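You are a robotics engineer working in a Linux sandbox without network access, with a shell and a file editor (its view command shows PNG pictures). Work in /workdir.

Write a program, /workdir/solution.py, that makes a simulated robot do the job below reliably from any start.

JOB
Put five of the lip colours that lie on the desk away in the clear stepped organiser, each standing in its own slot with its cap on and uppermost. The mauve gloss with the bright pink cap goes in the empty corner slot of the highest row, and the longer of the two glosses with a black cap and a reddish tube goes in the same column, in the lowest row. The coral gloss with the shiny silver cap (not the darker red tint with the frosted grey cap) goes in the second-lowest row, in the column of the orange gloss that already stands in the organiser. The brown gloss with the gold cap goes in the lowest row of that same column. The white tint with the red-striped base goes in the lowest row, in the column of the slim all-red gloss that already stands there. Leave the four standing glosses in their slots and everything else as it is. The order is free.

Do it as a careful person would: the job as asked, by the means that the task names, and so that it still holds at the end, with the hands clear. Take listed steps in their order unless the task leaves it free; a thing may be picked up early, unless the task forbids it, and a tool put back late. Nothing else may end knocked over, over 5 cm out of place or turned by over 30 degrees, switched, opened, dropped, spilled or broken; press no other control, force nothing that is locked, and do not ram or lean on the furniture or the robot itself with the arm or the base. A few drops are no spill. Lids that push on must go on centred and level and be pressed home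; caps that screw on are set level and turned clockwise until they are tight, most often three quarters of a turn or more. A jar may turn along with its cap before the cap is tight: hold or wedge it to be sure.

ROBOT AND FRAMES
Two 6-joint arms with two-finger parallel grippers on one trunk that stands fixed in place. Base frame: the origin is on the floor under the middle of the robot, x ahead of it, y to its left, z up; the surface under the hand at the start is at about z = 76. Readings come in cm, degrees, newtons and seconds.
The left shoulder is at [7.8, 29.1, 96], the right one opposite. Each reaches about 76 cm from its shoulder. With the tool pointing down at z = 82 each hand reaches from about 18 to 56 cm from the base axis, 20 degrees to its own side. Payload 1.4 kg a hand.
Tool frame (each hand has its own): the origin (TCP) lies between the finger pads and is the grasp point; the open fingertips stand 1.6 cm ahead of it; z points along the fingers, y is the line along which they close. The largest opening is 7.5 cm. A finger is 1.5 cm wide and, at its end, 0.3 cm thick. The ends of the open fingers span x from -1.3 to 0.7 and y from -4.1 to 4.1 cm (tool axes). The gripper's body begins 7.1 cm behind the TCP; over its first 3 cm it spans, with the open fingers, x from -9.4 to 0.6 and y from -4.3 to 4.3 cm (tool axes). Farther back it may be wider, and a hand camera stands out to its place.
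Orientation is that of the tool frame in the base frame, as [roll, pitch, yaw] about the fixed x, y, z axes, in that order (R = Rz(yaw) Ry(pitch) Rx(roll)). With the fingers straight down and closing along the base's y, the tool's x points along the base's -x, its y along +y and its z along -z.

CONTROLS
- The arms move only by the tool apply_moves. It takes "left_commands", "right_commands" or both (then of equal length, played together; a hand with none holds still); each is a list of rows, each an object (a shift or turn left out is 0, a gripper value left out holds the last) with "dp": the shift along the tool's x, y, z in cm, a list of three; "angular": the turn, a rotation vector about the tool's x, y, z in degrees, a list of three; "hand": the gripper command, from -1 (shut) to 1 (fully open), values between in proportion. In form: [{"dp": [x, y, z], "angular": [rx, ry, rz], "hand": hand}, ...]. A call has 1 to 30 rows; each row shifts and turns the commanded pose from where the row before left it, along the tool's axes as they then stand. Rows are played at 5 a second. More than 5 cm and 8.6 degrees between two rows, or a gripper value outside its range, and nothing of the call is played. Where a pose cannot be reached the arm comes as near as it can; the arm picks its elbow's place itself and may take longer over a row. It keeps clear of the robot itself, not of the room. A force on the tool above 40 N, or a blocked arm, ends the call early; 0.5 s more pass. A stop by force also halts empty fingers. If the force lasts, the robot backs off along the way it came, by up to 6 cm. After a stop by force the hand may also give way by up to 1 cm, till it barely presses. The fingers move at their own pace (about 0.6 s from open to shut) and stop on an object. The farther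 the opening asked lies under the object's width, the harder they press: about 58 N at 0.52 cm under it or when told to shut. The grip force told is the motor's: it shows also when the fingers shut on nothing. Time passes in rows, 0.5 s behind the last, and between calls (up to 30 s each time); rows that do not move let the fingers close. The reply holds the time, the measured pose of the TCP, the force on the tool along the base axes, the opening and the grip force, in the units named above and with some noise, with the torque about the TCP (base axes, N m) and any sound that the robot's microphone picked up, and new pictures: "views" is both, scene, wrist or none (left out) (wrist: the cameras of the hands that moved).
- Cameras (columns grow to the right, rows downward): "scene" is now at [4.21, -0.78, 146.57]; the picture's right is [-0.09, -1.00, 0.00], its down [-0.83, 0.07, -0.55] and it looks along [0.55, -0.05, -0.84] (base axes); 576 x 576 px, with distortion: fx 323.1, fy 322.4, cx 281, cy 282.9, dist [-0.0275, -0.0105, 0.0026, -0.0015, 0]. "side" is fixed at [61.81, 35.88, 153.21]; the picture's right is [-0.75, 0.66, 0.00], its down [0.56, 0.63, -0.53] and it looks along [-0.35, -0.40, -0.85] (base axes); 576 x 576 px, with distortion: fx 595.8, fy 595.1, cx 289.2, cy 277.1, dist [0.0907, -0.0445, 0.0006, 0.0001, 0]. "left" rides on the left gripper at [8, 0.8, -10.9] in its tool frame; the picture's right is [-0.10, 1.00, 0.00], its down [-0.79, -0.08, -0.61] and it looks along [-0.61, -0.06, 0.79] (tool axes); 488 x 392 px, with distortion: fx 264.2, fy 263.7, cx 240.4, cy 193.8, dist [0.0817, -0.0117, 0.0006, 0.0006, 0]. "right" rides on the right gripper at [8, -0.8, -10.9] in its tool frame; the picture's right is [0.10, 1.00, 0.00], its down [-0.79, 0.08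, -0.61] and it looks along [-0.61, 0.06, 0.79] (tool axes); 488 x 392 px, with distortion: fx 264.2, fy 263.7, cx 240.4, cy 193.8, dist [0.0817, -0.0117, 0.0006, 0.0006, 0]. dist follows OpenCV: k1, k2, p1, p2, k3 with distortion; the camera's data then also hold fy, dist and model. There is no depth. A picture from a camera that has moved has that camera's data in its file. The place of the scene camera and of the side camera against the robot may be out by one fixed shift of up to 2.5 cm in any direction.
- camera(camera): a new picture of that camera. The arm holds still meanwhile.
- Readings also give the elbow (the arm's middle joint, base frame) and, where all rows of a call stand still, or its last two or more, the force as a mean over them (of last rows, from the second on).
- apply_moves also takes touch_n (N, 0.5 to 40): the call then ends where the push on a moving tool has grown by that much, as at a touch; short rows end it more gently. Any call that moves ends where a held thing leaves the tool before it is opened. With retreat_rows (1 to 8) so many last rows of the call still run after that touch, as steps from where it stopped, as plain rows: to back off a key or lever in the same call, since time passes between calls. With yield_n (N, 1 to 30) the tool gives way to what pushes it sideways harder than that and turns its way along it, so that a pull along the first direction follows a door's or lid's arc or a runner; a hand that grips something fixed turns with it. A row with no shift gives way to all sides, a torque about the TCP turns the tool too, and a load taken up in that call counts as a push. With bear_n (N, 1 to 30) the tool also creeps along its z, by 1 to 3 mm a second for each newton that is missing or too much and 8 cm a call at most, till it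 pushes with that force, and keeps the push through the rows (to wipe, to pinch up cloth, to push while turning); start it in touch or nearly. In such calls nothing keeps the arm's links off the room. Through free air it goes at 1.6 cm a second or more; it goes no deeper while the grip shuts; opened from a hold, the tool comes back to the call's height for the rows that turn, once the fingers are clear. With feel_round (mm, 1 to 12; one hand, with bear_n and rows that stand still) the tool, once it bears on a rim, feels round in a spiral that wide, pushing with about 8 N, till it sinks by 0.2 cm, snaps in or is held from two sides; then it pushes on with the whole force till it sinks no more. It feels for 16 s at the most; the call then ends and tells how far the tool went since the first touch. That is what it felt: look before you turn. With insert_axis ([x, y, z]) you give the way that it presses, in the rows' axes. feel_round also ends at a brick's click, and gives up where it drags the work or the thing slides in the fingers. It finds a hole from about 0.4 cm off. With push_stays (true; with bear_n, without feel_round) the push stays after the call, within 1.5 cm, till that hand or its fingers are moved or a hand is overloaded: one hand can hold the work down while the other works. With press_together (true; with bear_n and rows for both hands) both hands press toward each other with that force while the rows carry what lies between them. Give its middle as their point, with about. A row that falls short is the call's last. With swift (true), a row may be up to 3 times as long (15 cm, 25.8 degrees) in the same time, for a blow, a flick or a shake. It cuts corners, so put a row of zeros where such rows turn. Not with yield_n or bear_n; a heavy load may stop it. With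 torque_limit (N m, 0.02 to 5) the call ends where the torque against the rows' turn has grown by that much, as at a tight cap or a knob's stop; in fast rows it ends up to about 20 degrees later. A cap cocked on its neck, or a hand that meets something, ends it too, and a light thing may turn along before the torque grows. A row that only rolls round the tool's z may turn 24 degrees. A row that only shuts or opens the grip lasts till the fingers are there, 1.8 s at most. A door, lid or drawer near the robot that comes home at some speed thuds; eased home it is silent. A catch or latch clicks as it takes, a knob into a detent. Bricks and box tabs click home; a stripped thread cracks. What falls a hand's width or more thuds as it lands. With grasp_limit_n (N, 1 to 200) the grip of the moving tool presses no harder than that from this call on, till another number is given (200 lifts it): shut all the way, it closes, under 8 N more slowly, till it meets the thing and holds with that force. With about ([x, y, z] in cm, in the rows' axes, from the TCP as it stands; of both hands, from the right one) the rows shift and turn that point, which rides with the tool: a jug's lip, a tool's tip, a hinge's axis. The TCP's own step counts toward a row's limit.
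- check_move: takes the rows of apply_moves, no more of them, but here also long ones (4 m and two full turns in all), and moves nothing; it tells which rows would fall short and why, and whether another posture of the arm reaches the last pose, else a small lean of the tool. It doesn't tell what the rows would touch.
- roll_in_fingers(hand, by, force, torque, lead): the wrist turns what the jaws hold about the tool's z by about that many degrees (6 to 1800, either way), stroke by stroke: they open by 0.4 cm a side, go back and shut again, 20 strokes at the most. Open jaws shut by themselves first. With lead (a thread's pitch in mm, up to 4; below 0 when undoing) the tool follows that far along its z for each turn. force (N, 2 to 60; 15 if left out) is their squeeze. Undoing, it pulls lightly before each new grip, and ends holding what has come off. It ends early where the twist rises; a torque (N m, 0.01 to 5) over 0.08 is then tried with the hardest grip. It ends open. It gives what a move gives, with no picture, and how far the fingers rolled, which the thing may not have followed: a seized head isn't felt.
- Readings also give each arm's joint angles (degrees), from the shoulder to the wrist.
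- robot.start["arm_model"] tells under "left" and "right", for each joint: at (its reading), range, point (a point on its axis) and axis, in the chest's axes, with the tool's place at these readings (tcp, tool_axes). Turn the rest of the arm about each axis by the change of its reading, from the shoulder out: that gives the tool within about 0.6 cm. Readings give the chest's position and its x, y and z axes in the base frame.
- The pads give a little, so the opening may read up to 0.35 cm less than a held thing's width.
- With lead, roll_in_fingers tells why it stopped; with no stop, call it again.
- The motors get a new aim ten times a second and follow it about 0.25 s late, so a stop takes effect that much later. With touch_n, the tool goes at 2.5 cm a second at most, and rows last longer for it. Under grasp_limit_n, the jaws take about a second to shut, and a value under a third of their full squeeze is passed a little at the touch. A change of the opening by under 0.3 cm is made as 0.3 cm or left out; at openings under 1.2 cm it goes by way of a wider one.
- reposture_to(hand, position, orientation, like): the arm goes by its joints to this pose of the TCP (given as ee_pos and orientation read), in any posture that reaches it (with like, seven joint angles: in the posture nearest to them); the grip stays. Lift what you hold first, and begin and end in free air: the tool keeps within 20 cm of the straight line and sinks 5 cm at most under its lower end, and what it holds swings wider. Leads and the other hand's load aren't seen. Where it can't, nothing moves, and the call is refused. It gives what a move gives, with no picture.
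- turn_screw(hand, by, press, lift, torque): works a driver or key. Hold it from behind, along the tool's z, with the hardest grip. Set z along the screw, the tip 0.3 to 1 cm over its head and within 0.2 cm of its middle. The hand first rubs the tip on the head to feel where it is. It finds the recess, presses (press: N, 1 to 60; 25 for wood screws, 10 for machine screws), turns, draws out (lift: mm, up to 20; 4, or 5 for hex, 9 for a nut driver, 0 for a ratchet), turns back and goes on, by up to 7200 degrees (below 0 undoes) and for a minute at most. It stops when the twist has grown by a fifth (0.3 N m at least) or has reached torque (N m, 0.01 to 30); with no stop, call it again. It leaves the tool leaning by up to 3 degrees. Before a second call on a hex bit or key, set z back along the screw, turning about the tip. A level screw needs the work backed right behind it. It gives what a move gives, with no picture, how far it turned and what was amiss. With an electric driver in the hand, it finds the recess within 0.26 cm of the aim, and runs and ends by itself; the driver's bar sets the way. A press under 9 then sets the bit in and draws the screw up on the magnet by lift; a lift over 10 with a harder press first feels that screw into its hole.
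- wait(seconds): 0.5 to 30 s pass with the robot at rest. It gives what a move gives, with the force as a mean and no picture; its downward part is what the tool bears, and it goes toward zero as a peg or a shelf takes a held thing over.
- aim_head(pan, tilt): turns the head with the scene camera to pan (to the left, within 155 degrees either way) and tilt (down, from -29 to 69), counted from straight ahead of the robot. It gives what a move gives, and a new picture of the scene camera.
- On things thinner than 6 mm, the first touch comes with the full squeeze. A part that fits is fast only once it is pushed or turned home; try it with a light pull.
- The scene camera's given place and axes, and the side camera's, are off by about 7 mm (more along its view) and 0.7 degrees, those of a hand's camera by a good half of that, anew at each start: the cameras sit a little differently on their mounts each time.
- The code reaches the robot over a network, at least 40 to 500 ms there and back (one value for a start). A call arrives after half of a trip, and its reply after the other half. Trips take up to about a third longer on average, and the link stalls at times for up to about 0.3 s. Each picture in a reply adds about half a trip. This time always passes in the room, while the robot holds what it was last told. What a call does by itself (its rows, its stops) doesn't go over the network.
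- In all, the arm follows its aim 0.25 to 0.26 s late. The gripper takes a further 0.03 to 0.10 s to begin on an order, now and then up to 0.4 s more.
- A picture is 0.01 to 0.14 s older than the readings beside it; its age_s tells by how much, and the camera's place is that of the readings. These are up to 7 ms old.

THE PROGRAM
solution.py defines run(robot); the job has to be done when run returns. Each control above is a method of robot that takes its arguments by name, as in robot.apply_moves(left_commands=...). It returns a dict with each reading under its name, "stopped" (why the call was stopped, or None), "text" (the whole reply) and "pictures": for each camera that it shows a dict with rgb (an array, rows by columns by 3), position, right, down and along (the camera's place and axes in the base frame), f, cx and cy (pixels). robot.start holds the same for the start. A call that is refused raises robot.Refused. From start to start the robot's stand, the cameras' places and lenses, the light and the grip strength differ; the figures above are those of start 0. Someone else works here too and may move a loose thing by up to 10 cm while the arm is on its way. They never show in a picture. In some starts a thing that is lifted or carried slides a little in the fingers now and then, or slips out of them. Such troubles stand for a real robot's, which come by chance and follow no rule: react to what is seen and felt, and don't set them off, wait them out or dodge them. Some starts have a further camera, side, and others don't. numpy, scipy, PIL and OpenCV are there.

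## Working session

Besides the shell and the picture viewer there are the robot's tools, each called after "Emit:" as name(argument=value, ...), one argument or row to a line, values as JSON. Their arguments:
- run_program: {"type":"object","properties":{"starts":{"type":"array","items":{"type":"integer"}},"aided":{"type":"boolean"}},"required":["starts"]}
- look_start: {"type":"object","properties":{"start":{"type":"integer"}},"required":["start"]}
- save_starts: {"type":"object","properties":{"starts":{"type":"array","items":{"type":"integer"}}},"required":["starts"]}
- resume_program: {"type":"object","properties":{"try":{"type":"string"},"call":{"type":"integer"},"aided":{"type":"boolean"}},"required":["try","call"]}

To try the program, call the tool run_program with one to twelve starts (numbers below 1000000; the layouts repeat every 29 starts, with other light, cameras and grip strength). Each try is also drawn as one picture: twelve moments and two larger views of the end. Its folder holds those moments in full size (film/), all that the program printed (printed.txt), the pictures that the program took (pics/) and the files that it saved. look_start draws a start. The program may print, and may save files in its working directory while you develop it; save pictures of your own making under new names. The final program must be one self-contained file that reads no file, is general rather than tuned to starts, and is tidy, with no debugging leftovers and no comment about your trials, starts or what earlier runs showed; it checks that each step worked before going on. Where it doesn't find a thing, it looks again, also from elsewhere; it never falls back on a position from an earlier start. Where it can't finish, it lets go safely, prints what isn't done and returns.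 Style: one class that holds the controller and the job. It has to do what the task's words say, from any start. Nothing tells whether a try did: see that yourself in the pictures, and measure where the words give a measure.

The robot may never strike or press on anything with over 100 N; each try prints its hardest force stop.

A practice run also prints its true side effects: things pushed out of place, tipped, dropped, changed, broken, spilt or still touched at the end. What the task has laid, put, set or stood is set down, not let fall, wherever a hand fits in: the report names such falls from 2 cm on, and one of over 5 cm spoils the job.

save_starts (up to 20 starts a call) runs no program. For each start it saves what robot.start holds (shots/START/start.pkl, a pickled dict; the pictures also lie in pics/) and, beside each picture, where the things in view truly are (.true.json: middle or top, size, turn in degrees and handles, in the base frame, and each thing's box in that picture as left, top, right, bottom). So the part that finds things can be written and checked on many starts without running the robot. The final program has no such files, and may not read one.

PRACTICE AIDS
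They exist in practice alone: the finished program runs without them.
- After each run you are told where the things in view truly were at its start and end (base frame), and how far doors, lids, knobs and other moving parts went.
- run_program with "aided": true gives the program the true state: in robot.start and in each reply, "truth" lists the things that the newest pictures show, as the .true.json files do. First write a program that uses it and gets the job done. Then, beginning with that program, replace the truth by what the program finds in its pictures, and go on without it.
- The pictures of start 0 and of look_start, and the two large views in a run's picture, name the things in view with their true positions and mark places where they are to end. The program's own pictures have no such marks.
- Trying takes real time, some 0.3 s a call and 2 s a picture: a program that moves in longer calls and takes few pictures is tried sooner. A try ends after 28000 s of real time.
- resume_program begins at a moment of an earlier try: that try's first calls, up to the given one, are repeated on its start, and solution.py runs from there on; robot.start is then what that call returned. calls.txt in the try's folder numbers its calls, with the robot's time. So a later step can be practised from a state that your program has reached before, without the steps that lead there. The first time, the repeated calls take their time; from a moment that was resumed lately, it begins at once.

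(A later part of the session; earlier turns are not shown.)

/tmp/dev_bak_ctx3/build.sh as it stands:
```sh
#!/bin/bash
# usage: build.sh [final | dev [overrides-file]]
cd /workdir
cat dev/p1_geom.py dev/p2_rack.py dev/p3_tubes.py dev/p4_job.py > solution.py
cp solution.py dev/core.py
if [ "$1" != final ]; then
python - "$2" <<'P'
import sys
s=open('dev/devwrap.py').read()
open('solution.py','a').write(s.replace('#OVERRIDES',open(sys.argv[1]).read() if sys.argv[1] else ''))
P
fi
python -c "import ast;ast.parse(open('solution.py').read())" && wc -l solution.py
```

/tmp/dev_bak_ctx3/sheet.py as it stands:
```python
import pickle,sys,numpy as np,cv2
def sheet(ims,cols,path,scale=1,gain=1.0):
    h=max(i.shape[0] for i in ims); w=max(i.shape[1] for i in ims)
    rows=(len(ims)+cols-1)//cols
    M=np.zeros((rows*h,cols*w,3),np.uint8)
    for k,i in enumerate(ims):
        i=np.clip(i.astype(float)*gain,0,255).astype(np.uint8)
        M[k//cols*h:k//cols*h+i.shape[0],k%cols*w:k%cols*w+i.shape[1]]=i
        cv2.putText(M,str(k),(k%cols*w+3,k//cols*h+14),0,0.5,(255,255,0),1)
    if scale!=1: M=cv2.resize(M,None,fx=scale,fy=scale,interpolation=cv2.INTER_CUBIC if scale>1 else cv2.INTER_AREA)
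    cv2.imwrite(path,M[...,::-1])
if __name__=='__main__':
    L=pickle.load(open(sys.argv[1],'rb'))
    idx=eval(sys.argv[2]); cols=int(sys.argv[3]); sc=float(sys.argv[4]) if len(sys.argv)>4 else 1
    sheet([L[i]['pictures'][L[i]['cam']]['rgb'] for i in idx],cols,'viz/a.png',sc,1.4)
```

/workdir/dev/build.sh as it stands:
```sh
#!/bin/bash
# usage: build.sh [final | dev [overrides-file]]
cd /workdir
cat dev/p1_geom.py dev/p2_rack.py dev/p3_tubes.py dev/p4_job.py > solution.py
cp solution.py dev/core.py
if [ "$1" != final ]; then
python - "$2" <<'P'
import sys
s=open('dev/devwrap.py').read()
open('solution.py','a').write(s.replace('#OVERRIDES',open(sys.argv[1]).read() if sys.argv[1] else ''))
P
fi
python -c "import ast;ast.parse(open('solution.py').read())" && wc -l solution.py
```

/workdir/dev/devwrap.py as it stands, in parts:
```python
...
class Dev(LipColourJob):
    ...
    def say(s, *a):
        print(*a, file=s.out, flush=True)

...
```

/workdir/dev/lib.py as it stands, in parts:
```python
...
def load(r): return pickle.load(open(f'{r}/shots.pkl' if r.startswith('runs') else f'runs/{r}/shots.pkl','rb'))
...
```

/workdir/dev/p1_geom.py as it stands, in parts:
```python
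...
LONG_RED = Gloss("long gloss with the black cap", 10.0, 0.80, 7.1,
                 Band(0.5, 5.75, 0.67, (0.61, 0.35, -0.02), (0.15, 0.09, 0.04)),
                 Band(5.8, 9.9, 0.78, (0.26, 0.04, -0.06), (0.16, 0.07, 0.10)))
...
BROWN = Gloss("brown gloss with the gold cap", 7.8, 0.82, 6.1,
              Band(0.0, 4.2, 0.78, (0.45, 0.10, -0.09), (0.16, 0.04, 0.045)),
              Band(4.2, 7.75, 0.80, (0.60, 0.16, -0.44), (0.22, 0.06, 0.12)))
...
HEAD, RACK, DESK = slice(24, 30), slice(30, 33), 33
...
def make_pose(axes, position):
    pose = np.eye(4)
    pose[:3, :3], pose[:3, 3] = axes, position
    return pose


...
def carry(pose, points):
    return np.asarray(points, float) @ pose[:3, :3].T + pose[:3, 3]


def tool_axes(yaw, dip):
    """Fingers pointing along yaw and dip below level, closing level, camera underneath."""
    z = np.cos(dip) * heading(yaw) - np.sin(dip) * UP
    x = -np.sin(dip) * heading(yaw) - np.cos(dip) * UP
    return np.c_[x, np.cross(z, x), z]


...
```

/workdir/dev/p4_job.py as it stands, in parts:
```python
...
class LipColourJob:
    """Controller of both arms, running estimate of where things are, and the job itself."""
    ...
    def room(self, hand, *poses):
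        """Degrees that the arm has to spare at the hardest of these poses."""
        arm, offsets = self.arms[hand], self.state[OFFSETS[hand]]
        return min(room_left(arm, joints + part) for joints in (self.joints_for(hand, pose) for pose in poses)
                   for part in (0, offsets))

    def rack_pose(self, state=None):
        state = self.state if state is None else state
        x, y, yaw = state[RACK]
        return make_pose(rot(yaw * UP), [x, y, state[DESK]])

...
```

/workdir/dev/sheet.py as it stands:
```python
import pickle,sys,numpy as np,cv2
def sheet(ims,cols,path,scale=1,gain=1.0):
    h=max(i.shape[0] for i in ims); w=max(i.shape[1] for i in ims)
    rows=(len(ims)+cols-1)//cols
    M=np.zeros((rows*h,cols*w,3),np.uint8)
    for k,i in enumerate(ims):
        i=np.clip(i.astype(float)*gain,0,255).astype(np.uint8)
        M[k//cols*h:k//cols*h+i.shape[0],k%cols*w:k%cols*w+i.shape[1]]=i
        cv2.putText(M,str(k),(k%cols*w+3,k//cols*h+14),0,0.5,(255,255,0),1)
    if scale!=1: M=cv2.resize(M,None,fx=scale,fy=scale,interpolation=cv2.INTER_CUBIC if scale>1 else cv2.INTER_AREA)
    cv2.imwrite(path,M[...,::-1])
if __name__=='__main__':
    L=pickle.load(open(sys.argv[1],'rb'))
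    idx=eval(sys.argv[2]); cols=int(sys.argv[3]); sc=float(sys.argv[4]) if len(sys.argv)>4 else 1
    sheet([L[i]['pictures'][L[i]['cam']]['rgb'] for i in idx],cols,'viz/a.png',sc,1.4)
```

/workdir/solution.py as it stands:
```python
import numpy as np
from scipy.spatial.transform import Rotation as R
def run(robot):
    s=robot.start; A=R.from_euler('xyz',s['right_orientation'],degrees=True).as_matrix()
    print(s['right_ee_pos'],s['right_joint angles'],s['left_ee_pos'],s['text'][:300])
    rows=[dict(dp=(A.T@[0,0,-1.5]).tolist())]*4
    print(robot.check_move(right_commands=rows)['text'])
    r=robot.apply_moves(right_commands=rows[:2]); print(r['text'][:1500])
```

```bash
cd /workdir && cat dev/ov_scramble.py > dev/ov_both.py && cat >> dev/ov_both.py <<'E'

    shifted = ()

    def insert(s, hand, gloss):
        if gloss in (LONG_RED, BROWN) and gloss not in s.shifted:
            s.shifted += (gloss,)
            rng = np.random.default_rng(int(abs(s.state.sum()) * 1e5))
            d = np.array([[0, 5.0], [-2.5, 2.5], [0, -2.5], [-5, -7], [-3, 0]])[rng.integers(5)]
            s.say('SHIFT estimate by', d); s.state[RACK][:2] += d
        super().insert(hand, gloss)
E
dev/build.sh dev dev/ov_both.py
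```

```text
1464 solution.py
```

Emit:
run_program(
  starts=[11,19,20,21,22,26],
  aided=true,
)

```text
start 11: the program ran to its end; ended at 1199 s after 799 calls; force stops 0; side effects: none; picture: runs/017_start11/film.png
truly, at the start (base frame, cm): pink-cap lip gloss middle [37.6, 11.0, 76.7], turned -90.0 degrees; back row first slot top [68.6, 2.5, 78.7], turned -91.0 degrees; silver-cap lip gloss middle [36.2, -13.0, 76.8], turned -90.0 degrees; second row sixth slot top [63.3, -9.9, 77.1], turned -91.0 degrees; long red black-cap lip gloss middle [36.4, 3.0, 76.8], turned -90.0 degrees; front row first slot top [61.1, 2.7, 76.3], turned -91.0 degrees; red-striped lip tint middle [36.8, -5.0, 76.9], turned -90.0 degrees; front row fourth slot top [60.9, -4.8, 76.3], turned -91.0 degrees; gold-cap lip gloss middle [37.6, -21.0, 76.8], turned -90.0 degrees; front row sixth slot top [60.8, -9.8, 76.3], turned -91.0 degrees; silver-cap lip gloss cap middle [38.9, -13.0, 76.8], turned -90.0 degrees; gold-cap lip gloss cap middle [39.8, -21.0, 76.8], turned -90.0 degrees; long red black-cap lip gloss cap middle [38.9, 3.0, 76.8], turned -90.0 degrees; red-striped lip tint cap middle [39.7, -5.0, 76.9], turned -90.0 degrees; pink-cap lip gloss cap middle [40.5, 11.0, 76.7], turned -90.0 degrees; purple lip cream middle [53.1, -12.3, 76.8], turned -13.0 degrees
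truly, at the end (base frame, cm): pink-cap lip gloss middle [68.6, 2.5, 83.3], turned -128.0 degrees; back row first slot top [68.6, 2.5, 78.7], turned -91.0 degrees; silver-cap lip gloss middle [63.5, -9.7, 80.3], turned -68.0 degrees; second row sixth slot top [63.3, -9.9, 77.1], turned -91.0 degrees; long red black-cap lip gloss middle [60.9, 2.8, 79.7], turned -135.0 degrees; front row first slot top [61.1, 2.7, 76.3], turned -91.0 degrees; red-striped lip tint middle [60.9, -4.7, 78.1], turned -77.0 degrees; front row fourth slot top [60.9, -4.8, 76.3], turned -91.0 degrees; gold-cap lip gloss middle [60.7, -9.8, 78.9], turned 29.0 degrees; front row sixth slot top [60.8, -9.8, 76.3], turned -91.0 degrees; maroon hair claw middle [58.1, -39.1, 78.8], turned -98.0 degrees; teal hair claw middle [56.8, -50.9, 78.7], turned -86.0 degrees; maroon hair claw jaw middle [60.1, -39.4, 78.1], turned to -0.0 degrees (shut 0.0, open 50.0); teal hair claw jaw middle [58.8, -50.7, 78.0], turned to -0.0 degrees (shut 0.0, open 50.0); clear box lid middle [64.4, -45.2, 83.8], turned -96.0 degrees
truly, parts that move: maroon hair claw jaw turns from 0 (shut) to 50 (open) degrees: -0 at the start, -0 to -0 on the way, -0 at the end; teal hair claw jaw turns from 0 (shut) to 50 (open) degrees: -0 at the start, -0 to -0 on the way, -0 at the end
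Setback: the mauve gloss with the pink cap is no longer where it was.
Setback: the long gloss with the black cap is no longer where it was.
Setback: the organiser is no longer where it was.
Setback: the left hand can't look at the organiser.
Setback: the left hand can't look at the organiser.
Setback: the coral gloss with the silver cap is no longer where it was.
Setback: the brown gloss with the gold cap is no longer where it was.
Setback: the organiser is no longer where it was.
Setback: the left hand can't look at the organiser.
Setback: the left hand can't look at the organiser.
Setback: the white tint with the striped base is no longer where it was.
All five lip colours stand in their slots.

start 19: the program ran to its end; ended at 1296 s after 835 calls; force stops 0; side effects: none; picture: runs/017_start19/film.png
truly, at the start (base frame, cm): pink-cap lip gloss middle [37.6, 16.0, 76.7], turned -90.0 degrees; back row first slot top [68.6, 7.5, 78.7], turned -91.0 degrees; silver-cap lip gloss middle [36.2, -8.0, 76.8], turned -90.0 degrees; second row sixth slot top [63.3, -4.9, 77.1], turned -91.0 degrees; long red black-cap lip gloss middle [36.4, 8.0, 76.8], turned -90.0 degrees; front row first slot top [61.1, 7.7, 76.3], turned -91.0 degrees; red-striped lip tint middle [36.8, 0.0, 76.9], turned -90.0 degrees; front row fourth slot top [60.9, 0.2, 76.3], turned -91.0 degrees; gold-cap lip gloss middle [37.6, -16.0, 76.8], turned -90.0 degrees; front row sixth slot top [60.8, -4.8, 76.3], turned -91.0 degrees; long red black-cap lip gloss cap middle [38.9, 8.0, 76.8], turned -90.0 degrees; pink-cap lip gloss cap middle [40.5, 16.0, 76.7], turned -90.0 degrees; gold-cap lip gloss cap middle [39.8, -16.0, 76.8], turned -90.0 degrees; silver-cap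 lip gloss cap middle [38.9, -8.0, 76.8], turned -90.0 degrees; red-striped lip tint cap middle [39.7, 0.0, 76.9], turned -90.0 degrees; black lipstick middle [51.8, 8.5, 77.0], turned -166.0 degrees
truly, at the end (base frame, cm): pink-cap lip gloss middle [68.7, 7.5, 83.3], turned -32.0 degrees; back row first slot top [68.6, 7.5, 78.7], turned -91.0 degrees; silver-cap lip gloss middle [63.4, -4.8, 80.3], turned -6.0 degrees; second row sixth slot top [63.3, -4.9, 77.1], turned -91.0 degrees; long red black-cap lip gloss middle [61.0, 7.8, 79.7], turned 89.0 degrees; front row first slot top [61.1, 7.7, 76.3], turned -91.0 degrees; red-striped lip tint middle [61.0, 0.1, 78.1], turned 2.0 degrees; front row fourth slot top [60.9, 0.2, 76.3], turned -91.0 degrees; gold-cap lip gloss middle [60.7, -4.8, 78.9], turned -76.0 degrees; front row sixth slot top [60.8, -4.8, 76.3], turned -91.0 degrees; teal hair claw middle [56.8, -45.9, 78.7], turned -86.0 degrees; maroon hair claw middle [58.1, -34.1, 78.8], turned -98.0 degrees; teal hair claw jaw middle [58.8, -45.7, 78.0], turned to -0.0 degrees (shut 0.0, open 50.0); maroon hair claw jaw middle [60.1, -34.4, 78.1], turned to -0.0 degrees (shut 0.0, open 50.0); crusted cream lip oil cap middle [60.9, 23.5, 76.8], turned 81.0 degrees; clear box lid middle [64.4, -40.2, 83.8], turned -96.0 degrees
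truly, parts that move: teal hair claw jaw turns from 0 (shut) to 50 (open) degrees: -0 at the start, -0 to -0 on the way, -0 at the end; maroon hair claw jaw turns from 0 (shut) to 50 (open) degrees: -0 at the start, -0 to -0 on the way, -0 at the end
Setback: the mauve gloss with the pink cap is no longer where it was.
Setback: the long gloss with the black cap is no longer where it was.
Setback: the organiser is no longer where it was.
Setback: the left hand can't look at the organiser.
Setback: the coral gloss with the silver cap is no longer where it was.
Setback: the brown gloss with the gold cap is no longer where it was.
Setback: the organiser is no longer where it was.
Setback: the white tint with the striped base is no longer where it was.
All five lip colours stand in their slots.

start 20: the program ran to its end; ended at 1104 s after 794 calls; force stops 0; side effects: none; picture: runs/017_start20/film.png
truly, at the start (base frame, cm): pink-cap lip gloss middle [32.6, 16.0, 76.7], turned -90.0 degrees; back row first slot top [63.6, 7.6, 78.7], turned -91.0 degrees; silver-cap lip gloss middle [31.2, -8.0, 76.8], turned -90.0 degrees; second row sixth slot top [58.3, -4.8, 77.1], turned -91.0 degrees; long red black-cap lip gloss middle [31.4, 8.0, 76.8], turned -90.0 degrees; front row first slot top [56.1, 7.7, 76.3], turned -91.0 degrees; red-striped lip tint middle [31.8, 0.0, 76.9], turned -90.0 degrees; front row fourth slot top [55.9, 0.2, 76.3], turned -91.0 degrees; gold-cap lip gloss middle [32.6, -16.0, 76.8], turned -90.0 degrees; front row sixth slot top [55.8, -4.8, 76.3], turned -91.0 degrees; long red black-cap lip gloss cap middle [33.9, 8.0, 76.8], turned -90.0 degrees; pink-cap lip gloss cap middle [35.5, 16.0, 76.7], turned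 -90.0 degrees; gold-cap lip gloss cap middle [34.8, -16.0, 76.8], turned -90.0 degrees; silver-cap lip gloss cap middle [33.9, -8.0, 76.8], turned -90.0 degrees; red-striped lip tint cap middle [34.7, 0.0, 76.9], turned -90.0 degrees; black lipstick middle [46.8, 8.5, 77.0], turned -166.0 degrees
truly, at the end (base frame, cm): pink-cap lip gloss middle [63.6, 7.5, 83.3], turned -150.0 degrees; back row first slot top [63.6, 7.6, 78.7], turned -91.0 degrees; silver-cap lip gloss middle [58.3, -4.8, 80.3], turned -44.0 degrees; second row sixth slot top [58.3, -4.8, 77.1], turned -91.0 degrees; long red black-cap lip gloss middle [56.0, 7.7, 79.7], turned 51.0 degrees; front row first slot top [56.1, 7.7, 76.3], turned -91.0 degrees; red-striped lip tint middle [55.9, 0.3, 78.1], turned 62.0 degrees; front row fourth slot top [55.9, 0.2, 76.3], turned -91.0 degrees; gold-cap lip gloss middle [55.9, -4.8, 78.9], turned -41.0 degrees; front row sixth slot top [55.8, -4.8, 76.3], turned -91.0 degrees; teal hair claw middle [51.8, -45.9, 78.7], turned -86.0 degrees; maroon hair claw middle [53.1, -34.1, 78.8], turned -98.0 degrees; teal hair claw jaw middle [53.8, -45.7, 78.0], turned to -0.0 degrees (shut 0.0, open 50.0); maroon hair claw jaw middle [55.1, -34.4, 78.1], turned to -0.0 degrees (shut 0.0, open 50.0); clear box lid middle [59.4, -40.2, 83.8], turned -96.0 degrees; cream hair claw middle [57.9, -43.0, 78.8], turned -102.0 degrees
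truly, parts that move: teal hair claw jaw turns from 0 (shut) to 50 (open) degrees: -0 at the start, -0 to -0 on the way, -0 at the end; maroon hair claw jaw turns from 0 (shut) to 50 (open) degrees: -0 at the start, -0 to -0 on the way, -0 at the end
Setback: the mauve gloss with the pink cap is no longer where it was.
Setback: the organiser is no longer where it was.
Setback: the coral gloss with the silver cap is no longer where it was.
Setback: the brown gloss with the gold cap is no longer where it was.
Setback: the organiser is no longer where it was.
Setback: the white tint with the striped base is no longer where it was.
All five lip colours stand in their slots.

start 21: the program ran to its end; ended at 1126 s after 756 calls; force stops 0; side effects: none; picture: runs/017_start21/film.png
truly, at the start (base frame, cm): pink-cap lip gloss middle [37.6, 11.0, 76.7], turned -90.0 degrees; back row first slot top [68.6, 2.5, 78.7], turned -91.0 degrees; silver-cap lip gloss middle [36.2, -13.0, 76.8], turned -90.0 degrees; second row sixth slot top [63.3, -9.9, 77.1], turned -91.0 degrees; long red black-cap lip gloss middle [36.4, 3.0, 76.8], turned -90.0 degrees; front row first slot top [61.1, 2.7, 76.3], turned -91.0 degrees; red-striped lip tint middle [36.8, -5.0, 76.9], turned -90.0 degrees; front row fourth slot top [60.9, -4.8, 76.3], turned -91.0 degrees; gold-cap lip gloss middle [37.6, -21.0, 76.8], turned -90.0 degrees; front row sixth slot top [60.8, -9.8, 76.3], turned -91.0 degrees; long red black-cap lip gloss cap middle [38.9, 3.0, 76.8], turned -90.0 degrees; pink-cap lip gloss cap middle [40.5, 11.0, 76.7], turned -90.0 degrees; silver-cap lip gloss cap middle [38.9, -13.0, 76.8], turned -90.0 degrees; gold-cap lip gloss cap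 middle [39.8, -21.0, 76.8], turned -90.0 degrees; red-striped lip tint cap middle [39.7, -5.0, 76.9], turned -90.0 degrees; black lipstick middle [51.8, 3.5, 77.0], turned -166.0 degrees
truly, at the end (base frame, cm): pink-cap lip gloss middle [68.8, 2.5, 83.3], turned -72.0 degrees; back row first slot top [68.6, 2.5, 78.7], turned -91.0 degrees; silver-cap lip gloss middle [63.4, -9.8, 80.3], turned -78.0 degrees; second row sixth slot top [63.3, -9.9, 77.1], turned -91.0 degrees; long red black-cap lip gloss middle [61.1, 2.7, 79.7], turned -122.0 degrees; front row first slot top [61.1, 2.7, 76.3], turned -91.0 degrees; red-striped lip tint middle [60.8, -4.8, 78.1], turned -83.0 degrees; front row fourth slot top [60.9, -4.8, 76.3], turned -91.0 degrees; gold-cap lip gloss middle [60.7, -9.7, 78.9], turned -25.0 degrees; front row sixth slot top [60.8, -9.8, 76.3], turned -91.0 degrees; maroon hair claw middle [58.1, -39.1, 78.8], turned -98.0 degrees; teal hair claw middle [56.8, -50.9, 78.7], turned -86.0 degrees; maroon hair claw jaw middle [60.1, -39.4, 78.1], turned to -0.0 degrees (shut 0.0, open 50.0); teal hair claw jaw middle [58.8, -50.7, 78.0], turned to -0.0 degrees (shut 0.0, open 50.0)
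truly, parts that move: maroon hair claw jaw turns from 0 (shut) to 50 (open) degrees: -0 at the start, -0 to -0 on the way, -0 at the end; teal hair claw jaw turns from 0 (shut) to 50 (open) degrees: -0 at the start, -0 to -0 on the way, -0 at the end
Setback: the mauve gloss with the pink cap is no longer where it was.
Setback: the long gloss with the black cap is no longer where it was.
Setback: the organiser is no longer where it was.
Setback: the left hand can't look at the organiser.
Setback: the left hand can't look at the organiser.
Setback: the coral gloss with the silver cap is no longer where it was.
Setback: the brown gloss with the gold cap is no longer where it was.
Setback: the organiser is no longer where it was.
Setback: the left hand can't look at the organiser.
Setback: the left hand can't look at the organiser.
Setback: the left arm stopped in row 7 (left hand): the held thing left the tool; the commanded pose is now the measured one.
All five lip colours stand in their slots.

start 22: the program ran to its end; ended at 1314 s after 846 calls; force stops 0; side effects: none; picture: runs/017_start22/film.png
truly, at the start (base frame, cm): pink-cap lip gloss middle [37.6, 21.0, 76.7], turned -90.0 degrees; back row first slot top [68.6, 12.5, 78.7], turned -91.0 degrees; silver-cap lip gloss middle [36.2, -3.0, 76.8], turned -90.0 degrees; second row sixth slot top [63.3, 0.1, 77.1], turned -91.0 degrees; long red black-cap lip gloss middle [36.4, 13.0, 76.8], turned -90.0 degrees; front row first slot top [61.1, 12.7, 76.3], turned -91.0 degrees; red-striped lip tint middle [36.9, 5.0, 76.9], turned -90.0 degrees; front row fourth slot top [60.9, 5.2, 76.3], turned -91.0 degrees; gold-cap lip gloss middle [37.6, -11.0, 76.8], turned -90.0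 degrees; front row sixth slot top [60.8, 0.2, 76.3], turned -91.0 degrees; gold-cap lip gloss cap middle [39.8, -11.0, 76.8], turned -90.0 degrees; silver-cap lip gloss cap middle [38.9, -3.0, 76.8], turned -90.0 degrees; long red black-cap lip gloss cap middle [38.9, 13.0, 76.8], turned -90.0 degrees; pink-cap lip gloss cap middle [40.5, 21.0, 76.7], turned -90.0 degrees; red-striped lip tint cap middle [39.7, 5.0, 76.9], turned -90.0 degrees; black lipstick middle [51.8, 13.5, 77.0], turned -166.0 degrees
truly, at the end (base frame, cm): pink-cap lip gloss middle [68.7, 12.5, 83.3], turned -103.0 degrees; back row first slot top [68.6, 12.5, 78.7], turned -91.0 degrees; silver-cap lip gloss middle [63.4, 0.3, 80.3], turned -167.0 degrees; second row sixth slot top [63.3, 0.1, 77.1], turned -91.0 degrees; long red black-cap lip gloss middle [61.2, 12.7, 79.7], turned -17.0 degrees; front row first slot top [61.1, 12.7, 76.3], turned -91.0 degrees; red-striped lip tint middle [60.9, 5.1, 78.1], turned -103.0 degrees; front row fourth slot top [60.9, 5.2, 76.3], turned -91.0 degrees; gold-cap lip gloss middle [60.7, 0.2, 78.9], turned -55.0 degrees; front row sixth slot top [60.8, 0.2, 76.3], turned -91.0 degrees; teal hair claw middle [56.8, -40.9, 78.7], turned -86.0 degrees; teal hair claw jaw middle [58.8, -40.7, 78.0], turned to -0.0 degrees (shut 0.0, open 50.0); maroon hair claw middle [58.1, -29.1, 78.8], turned -98.0 degrees; maroon hair claw jaw middle [60.1, -29.4, 78.1], turned to -0.0 degrees (shut 0.0, open 50.0); clear box lid middle [64.4, -35.2, 83.8], turned -96.0 degrees; cream hair claw middle [62.9, -38.0, 78.8], turned -102.0 degrees
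truly, parts that move: teal hair claw jaw turns from 0 (shut) to 50 (open) degrees: -0 at the start, -0 to -0 on the way, -0 at the end; maroon hair claw jaw turns from 0 (shut) to 50 (open) degrees: -0 at the start, -0 to -0 on the way, -0 at the end
Setback: the mauve gloss with the pink cap is no longer where it was.
Setback: the long gloss with the black cap is no longer where it was.
Setback: the organiser is no longer where it was.
Setback: the left hand can't look at the organiser.
Setback: the right hand can't look at the organiser.
Setback: the coral gloss with the silver cap is no longer where it was.
Setback: the brown gloss with the gold cap is no longer where it was.
Setback: the organiser is no longer where it was.
Setback: the right hand can't look at the organiser.
Setback: the right hand can't look at the organiser.
Setback: the white tint with the striped base is no longer where it was.
All five lip colours stand in their slots.

start 26: the program ran to its end; ended at 1318 s after 790 calls; force stops 0; side effects: none; picture: runs/017_start26/film.png
truly, at the start (base frame, cm): pink-cap lip gloss middle [37.6, 11.0, 76.7], turned -90.0 degrees; back row first slot top [68.6, 2.5, 78.7], turned -91.0 degrees; silver-cap lip gloss middle [36.2, -13.0, 76.8], turned -90.0 degrees; second row sixth slot top [63.3, -9.9, 77.1], turned -91.0 degrees; long red black-cap lip gloss middle [36.4, 3.0, 76.8], turned -90.0 degrees; front row first slot top [61.1, 2.7, 76.3], turned -91.0 degrees; red-striped lip tint middle [36.8, -5.0, 76.9], turned -90.0 degrees; front row fourth slot top [60.9, -4.8, 76.3], turned -91.0 degrees; gold-cap lip gloss middle [37.6, -21.0, 76.8], turned -90.0 degrees; front row sixth slot top [60.8, -9.8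, 76.3], turned -91.0 degrees; silver-cap lip gloss cap middle [38.9, -13.0, 76.8], turned -90.0 degrees; gold-cap lip gloss cap middle [39.8, -21.0, 76.8], turned -90.0 degrees; red-striped lip tint cap middle [39.7, -5.0, 76.9], turned -90.0 degrees; long red black-cap lip gloss cap middle [38.9, 3.0, 76.8], turned -90.0 degrees; pink-cap lip gloss cap middle [40.5, 11.0, 76.7], turned -90.0 degrees; purple lip cream middle [53.1, -12.3, 76.8], turned -13.0 degrees
truly, at the end (base frame, cm): pink-cap lip gloss middle [68.7, 2.6, 83.3], turned 80.0 degrees; back row first slot top [68.6, 2.5, 78.7], turned -91.0 degrees; silver-cap lip gloss middle [63.5, -9.7, 80.3], turned -40.0 degrees; second row sixth slot top [63.3, -9.9, 77.1], turned -91.0 degrees; long red black-cap lip gloss middle [61.2, 2.6, 79.7], turned 154.0 degrees; front row first slot top [61.1, 2.7, 76.3], turned -91.0 degrees; red-striped lip tint middle [61.0, -4.8, 78.1], turned -80.0 degrees; front row fourth slot top [60.9, -4.8, 76.3], turned -91.0 degrees; gold-cap lip gloss middle [60.8, -9.7, 78.9], turned -51.0 degrees; front row sixth slot top [60.8, -9.8, 76.3], turned -91.0 degrees; maroon hair claw middle [58.1, -39.1, 78.8], turned -98.0 degrees; teal hair claw middle [56.8, -50.9, 78.7], turned -86.0 degrees; maroon hair claw jaw middle [60.1, -39.4, 78.1], turned to -0.0 degrees (shut 0.0, open 50.0); teal hair claw jaw middle [58.8, -50.7, 78.0], turned to -0.0 degrees (shut 0.0, open 50.0)
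truly, parts that move: maroon hair claw jaw turns from 0 (shut) to 50 (open) degrees: -0 at the start, -0 to -0 on the way, -0 at the end; teal hair claw jaw turns from 0 (shut) to 50 (open) degrees: -0 at the start, -0 to -0 on the way, -0 at the end
Setback: the mauve gloss with the pink cap is no longer where it was.
Setback: the long gloss with the black cap is no longer where it was.
Setback: the organiser is no longer where it was.
Setback: the left hand can't look at the organiser.
Setback: the left hand can't look at the organiser.
Setback: the left arm stopped in row 7 (left hand): the held thing left the tool; the commanded pose is now the measured one.
Setback: the coral gloss with the silver cap is no longer where it was.
Setback: the brown gloss with the gold cap is no longer where it was.
Setback: the organiser is no longer where it was.
Setback: the left hand can't look at the organiser.
Setback: the left hand can't look at the organiser.
Setback: the white tint with the striped base is no longer where it was.
All five lip colours stand in their slots.
```

```bash
cd /workdir && python dev/marg.py 017 | grep -v "no longer\|can't look"; grep -h "short by\|not clear" runs/017*/log.txt | sort | uniq -c | sort -k4 | tail -12 | cut -c1-230; cat > dev/w12.py <<'E'
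exec(open('dev/lib.py').read())
st=pickle.load(open("shots/0/start.pkl",'rb'))
class R: start=st
j=LipColourJob(R)
for (dx,dy) in ((0,0),(5,-5),(10,0)):
    j.state[RACK]=[59.7+dx,1.4+dy,-0.02]
    for way in ((25, 40, 32), (50, 30, 28), (10, 28, 24),(48,30,29)):
      line=''
      for ch in ((0,0),(4,6),(-4,4),(4,-4),(-5,-3)):
        hand='left'; target=carry(j.rack_pose(), RIM_MIDDLE)
        yaw,dip=np.radians(np.array(ch)+way[:2])*[-1,1]; rs=[]
        for farther in range(0,24,2):
            eye = target - (way[2] + farther) * tool_axes(yaw, dip)[:, 2]
            axes = tool_axes(yaw, dip + np.radians(20)); pose = make_pose(axes, eye - axes @ j.mounts[hand][:3, 3])
            rs.append(j.room(hand,pose))
        k=int(np.argmax(np.array(rs)>8)); line+=f' | {ch} +{2*k} {rs[k]:.0f} max {max(rs):.0f}'
      print((dx,dy),way,line)
E
python dev/w12.py
```

```text
017_start11 survey 0.34 (err 1.6) down 0.15 (err 16.1) held [0.34 0.29] err 0.17 slot 0.00 rim 0.20 share 0.61 regfail 7 F 16 lowF 0
017_start19 survey 0.33 (err 2.2) down 0.07 (err 57.4) held [0.34 0.27] err 0.27 slot 0.00 rim 0.14 share 0.51 regfail 9 F 15 lowF 2
017_start20 survey 0.36 (err 1.3) down 0.07 (err 51.9) held [0.34 0.28] err 0.20 slot 0.00 rim 0.18 share 0.55 regfail 7 F 13 lowF 0
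017_start21 survey 0.34 (err 2.3) down 0.00 (err 17.4) held [0.34 0.31] err 0.17 slot 0.00 rim 0.11 share 0.55 regfail 7 F 16 lowF 1
      the left arm stopped in row 7 (left hand): the held thing left the tool; the commanded pose is n
017_start22 survey 0.37 (err 2.1) down 0.11 (err 18.2) held [0.3  0.29] err 0.20 slot 0.00 rim 0.15 share 0.57 regfail 7 F 11 lowF 0
017_start26 survey 0.33 (err 1.8) down 0.20 (err 11.0) held [0.31 0.3 ] err 0.42 slot 0.00 rim 0.15 share 0.54 regfail 8 F 16 lowF 0
      the left arm stopped in row 7 (left hand): the held thing left the tool; the commanded pose is n
      7   short by 2.0
      8   short by 2.1
      3   short by 2.2
      9   short by 2.3
      5   short by 2.4
      3   short by 2.6
      2   short by 2.7
      1   short by 2.8
      2   short by 3.0
      1   not clear left [22.59 10.72 77.56] [ 58.  20. 133.  25.  91. -60.] left hand would fall short: row 6 (row 6: the arm would meet the robot's body; short by 5.1 cm and 0.0 degrees; no clear posture reaches the last pose
      1   not clear left [23.24 12.07 77.56] [ 56.  18. 135.  24.  91. -63.] left hand would fall short: row 6 (row 6: the arm would meet the robot's body; short by 4.5 cm and 0.0 degrees; no clear posture reaches the last pose
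      1   not clear left [23.89 13.42 77.56] [ 53.  17. 137.  23.  91. -65.] left hand would fall short: row 6 (row 6: the arm would meet the robot's body; short by 4.0 cm and 0.0 degrees; no clear posture reaches the last pose
(0, 0) (25, 40, 32)  | (0, 0) +0 43 max 43 | (4, 6) +0 26 max 26 | (-4, 4) +0 32 max 32 | (4, -4) +0 54 max 54 | (-5, -3) +0 50 max 50
(0, 0) (50, 30, 28)  | (0, 0) +0 62 max 62 | (4, 6) +0 45 max 46 | (-4, 4) +0 55 max 56 | (4, -4) +0 63 max 63 | (-5, -3) +0 72 max 72
(0, 0) (10, 28, 24)  | (0, 0) +0 59 max 68 | (4, 6) +0 47 max 56 | (-4, 4) +0 47 max 56 | (4, -4) +0 69 max 73 | (-5, -3) +0 61 max 65
(0, 0) (48, 30, 29)  | (0, 0) +0 64 max 64 | (4, 6) +0 48 max 48 | (-4, 4) +0 57 max 57 | (4, -4) +0 65 max 65 | (-5, -3) +0 73 max 73
(5, -5) (25, 40, 32)  | (0, 0) +0 13 max 30 | (4, 6) +0 -14 max -14 | (-4, 4) +0 -14 max 7 | (4, -4) +0 35 max 44 | (-5, -3) +0 27 max 39
(5, -5) (50, 30, 28)  | (0, 0) +0 38 max 54 | (4, 6) +2 15 max 32 | (-4, 4) +0 26 max 45 | (4, -4) +0 45 max 61 | (-5, -3) +0 50 max 65
(5, -5) (10, 28, 24)  | (0, 0) +0 28 max 57 | (4, 6) +2 15 max 44 | (-4, 4) +2 14 max 43 | (4, -4) +0 43 max 68 | (-5, -3) +0 31 max 59
(5, -5) (48, 30, 29)  | (0, 0) +0 42 max 55 | (4, 6) +0 14 max 35 | (-4, 4) +0 31 max 47 | (4, -4) +0 50 max 62 | (-5, -3) +0 53 max 66
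(10, 0) (25, 40, 32)  | (0, 0) +4 11 max 25 | (4, 6) +0 -14 max -14 | (-4, 4) +0 -14 max -10 | (4, -4) +0 23 max 40 | (-5, -3) +0 16 max 36
(10, 0) (50, 30, 28)  | (0, 0) +0 19 max 44 | (4, 6) +12 11 max 15 | (-4, 4) +2 12 max 37 | (4, -4) +0 27 max 49 | (-5, -3) +0 36 max 58
(10, 0) (10, 28, 24)  | (0, 0) +0 19 max 59 | (4, 6) +4 12 max 44 | (-4, 4) +4 14 max 44 | (4, -4) +0 36 max 73 | (-5, -3) +0 25 max 62
(10, 0) (48, 30, 29)  | (0, 0) +0 25 max 47 | (4, 6) +8 10 max 20 | (-4, 4) +0 11 max 39 | (4, -4) +0 34 max 53 | (-5, -3) +0 41 max 60
```

```bash
cd /workdir && grep -h -B3 "short by [23]\.[0678]$" runs/017*/log.txt | grep -v "^--" | cut -c1-140 | tail -24; grep -h "regfail\|reg .* False" runs/017*/log.txt | cut -c1-60 | awk '{print $3,$4,$5,$6,$7}' | sort | head -50 | tr '\n' ';'
```

```text
  touch: tips at [75.54 75.56 75.53 75.55] desk 76.13
#49 t73 l n2 {'grasp_limit_n': 45} [38.78, 9.73, 77.68] F [-0.7, -0.1, 5.3] o 1.27 40.2  
#50 t75 l n7  [38.22, 9.96, 81.55] F [-1.2, 0.8, -3.1] o 1.27 40.2  
  short by 2.0
  touch: tips at [75.89 75.88 75.9  75.89] desk 76.01
#234 t331 l n2 {'grasp_limit_n': 45} [34.98, 4.46, 77.74] F [-1.9, 1.3, 5.7] o 1.5 39.3  
#235 t333 l n7  [34.58, 4.87, 81.64] F [0.1, 0.6, -3.5] o 1.5 39.2  
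  short by 2.0
  touch: tips at [76.18 76.19 76.18 76.19] desk 76.14
#377 t565 r n2 {'grasp_limit_n': 45} [37.95, -12.92, 77.58] F [-0.1, -1.1, 6.2] o 1.43 42.7  
#378 t567 r n8  [37.41, -13.2, 81.75] F [0.4, -0.1, -1.9] o 1.43 42.4  
  short by 2.0
#588 t914 r n21  [55.2, 1.0, 92.08] F [-3.1, -4.4, -0.8] o 1.54 49.8  
  pic104 reg right  True [0.21 0.57] d [0.04 0.08 0.17] [0.13 0.09 0.19] rack [64.26 11.06 -1.48] 76.12 off [ 0.06  0.62 -0.72  3.1   2.22  
#592 t918 r n7  [57.7, 4.05, 91.0] F [-8.0, -6.2, -0.3] o 1.54 50.4  
  short by 3.0
  touch: tips at [76.04 76.04 76.05 76.04] desk 76.10
#746 t1171 l n2  [41.99, 0.03, 77.8] F [-1.8, 0.8, 4.4] o 2.8 0.1  
#747 t1172 l n4  [41.52, 0.58, 79.18] F [-0.1, -1.2, -1.8] o 2.8 0.0  
  short by 2.7
  touch: tips at [75.81 75.8  75.81 75.8 ] desk 75.97
#161 t273 l n2  [44.35, 2.42, 78.15] F [-1.1, 1.2, 4.9] o 2.59 0.0  
#162 t274 l n4  [43.73, 2.86, 79.67] F [1.3, -0.5, -2.1] o 2.59 0.0  
  short by 2.6
left False [-0. 0.28] d;left False [-0.05 -0.45] d;left False [-0.06 -0.57] d;left False [-0.07 -0.33] d;left False [-0.07 -0.35] d;left False [-0.09 0.18] d;left False [-0.11 0.15] d;left False [-0.14 -0.68] d;left False [-0.2 0.06] d;left False [-0.2 0.08] d;left False [-0.22 0.05] d;left False [-0.23 0.01] d;left False [-0.25 -0.04] d;left False [-0.25 -0.04] d;left False [-0.26 -0.03] d;left False [-0.27 -0.04] d;left False [-0.27 -0.07] d;left False [-0.27 -0.08] d;left False [-0.3 -0.05] d;left False [-0.36 -0.11] d;left False [0.01 0.42] d;left False [0.01 0.47] d;left False [0.03 0.5 ];left False [0.11 0.51] d;left False [0.11 0.52] d;left False [0.26 0.62] d;left False [0.29 0.67] d;right False [-0.17 0.1 ];right False [-0.18 0.08] d;right False [-0.21 0.08] d;right False [-0.22 0.04] d;right False [-0.22 0.06] d;right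 False [-0.23 0.02] d;right False [-0.23 0.03] d;right False [-0.23 0.03] d;right False [-0.27 -0.01] d;right False [-0.27 -0.02] d;right False [-0.28 -0.02] d;right False [-0.31 -0.07] d;right False [-0.32 -0.08] d;right False [-0.32 -0.13] d;right False [-0.62 -0.43] d;right False [0.11 0.41] d;right False [0.31 0.67] d;right False [0.32 0.68] d;
```

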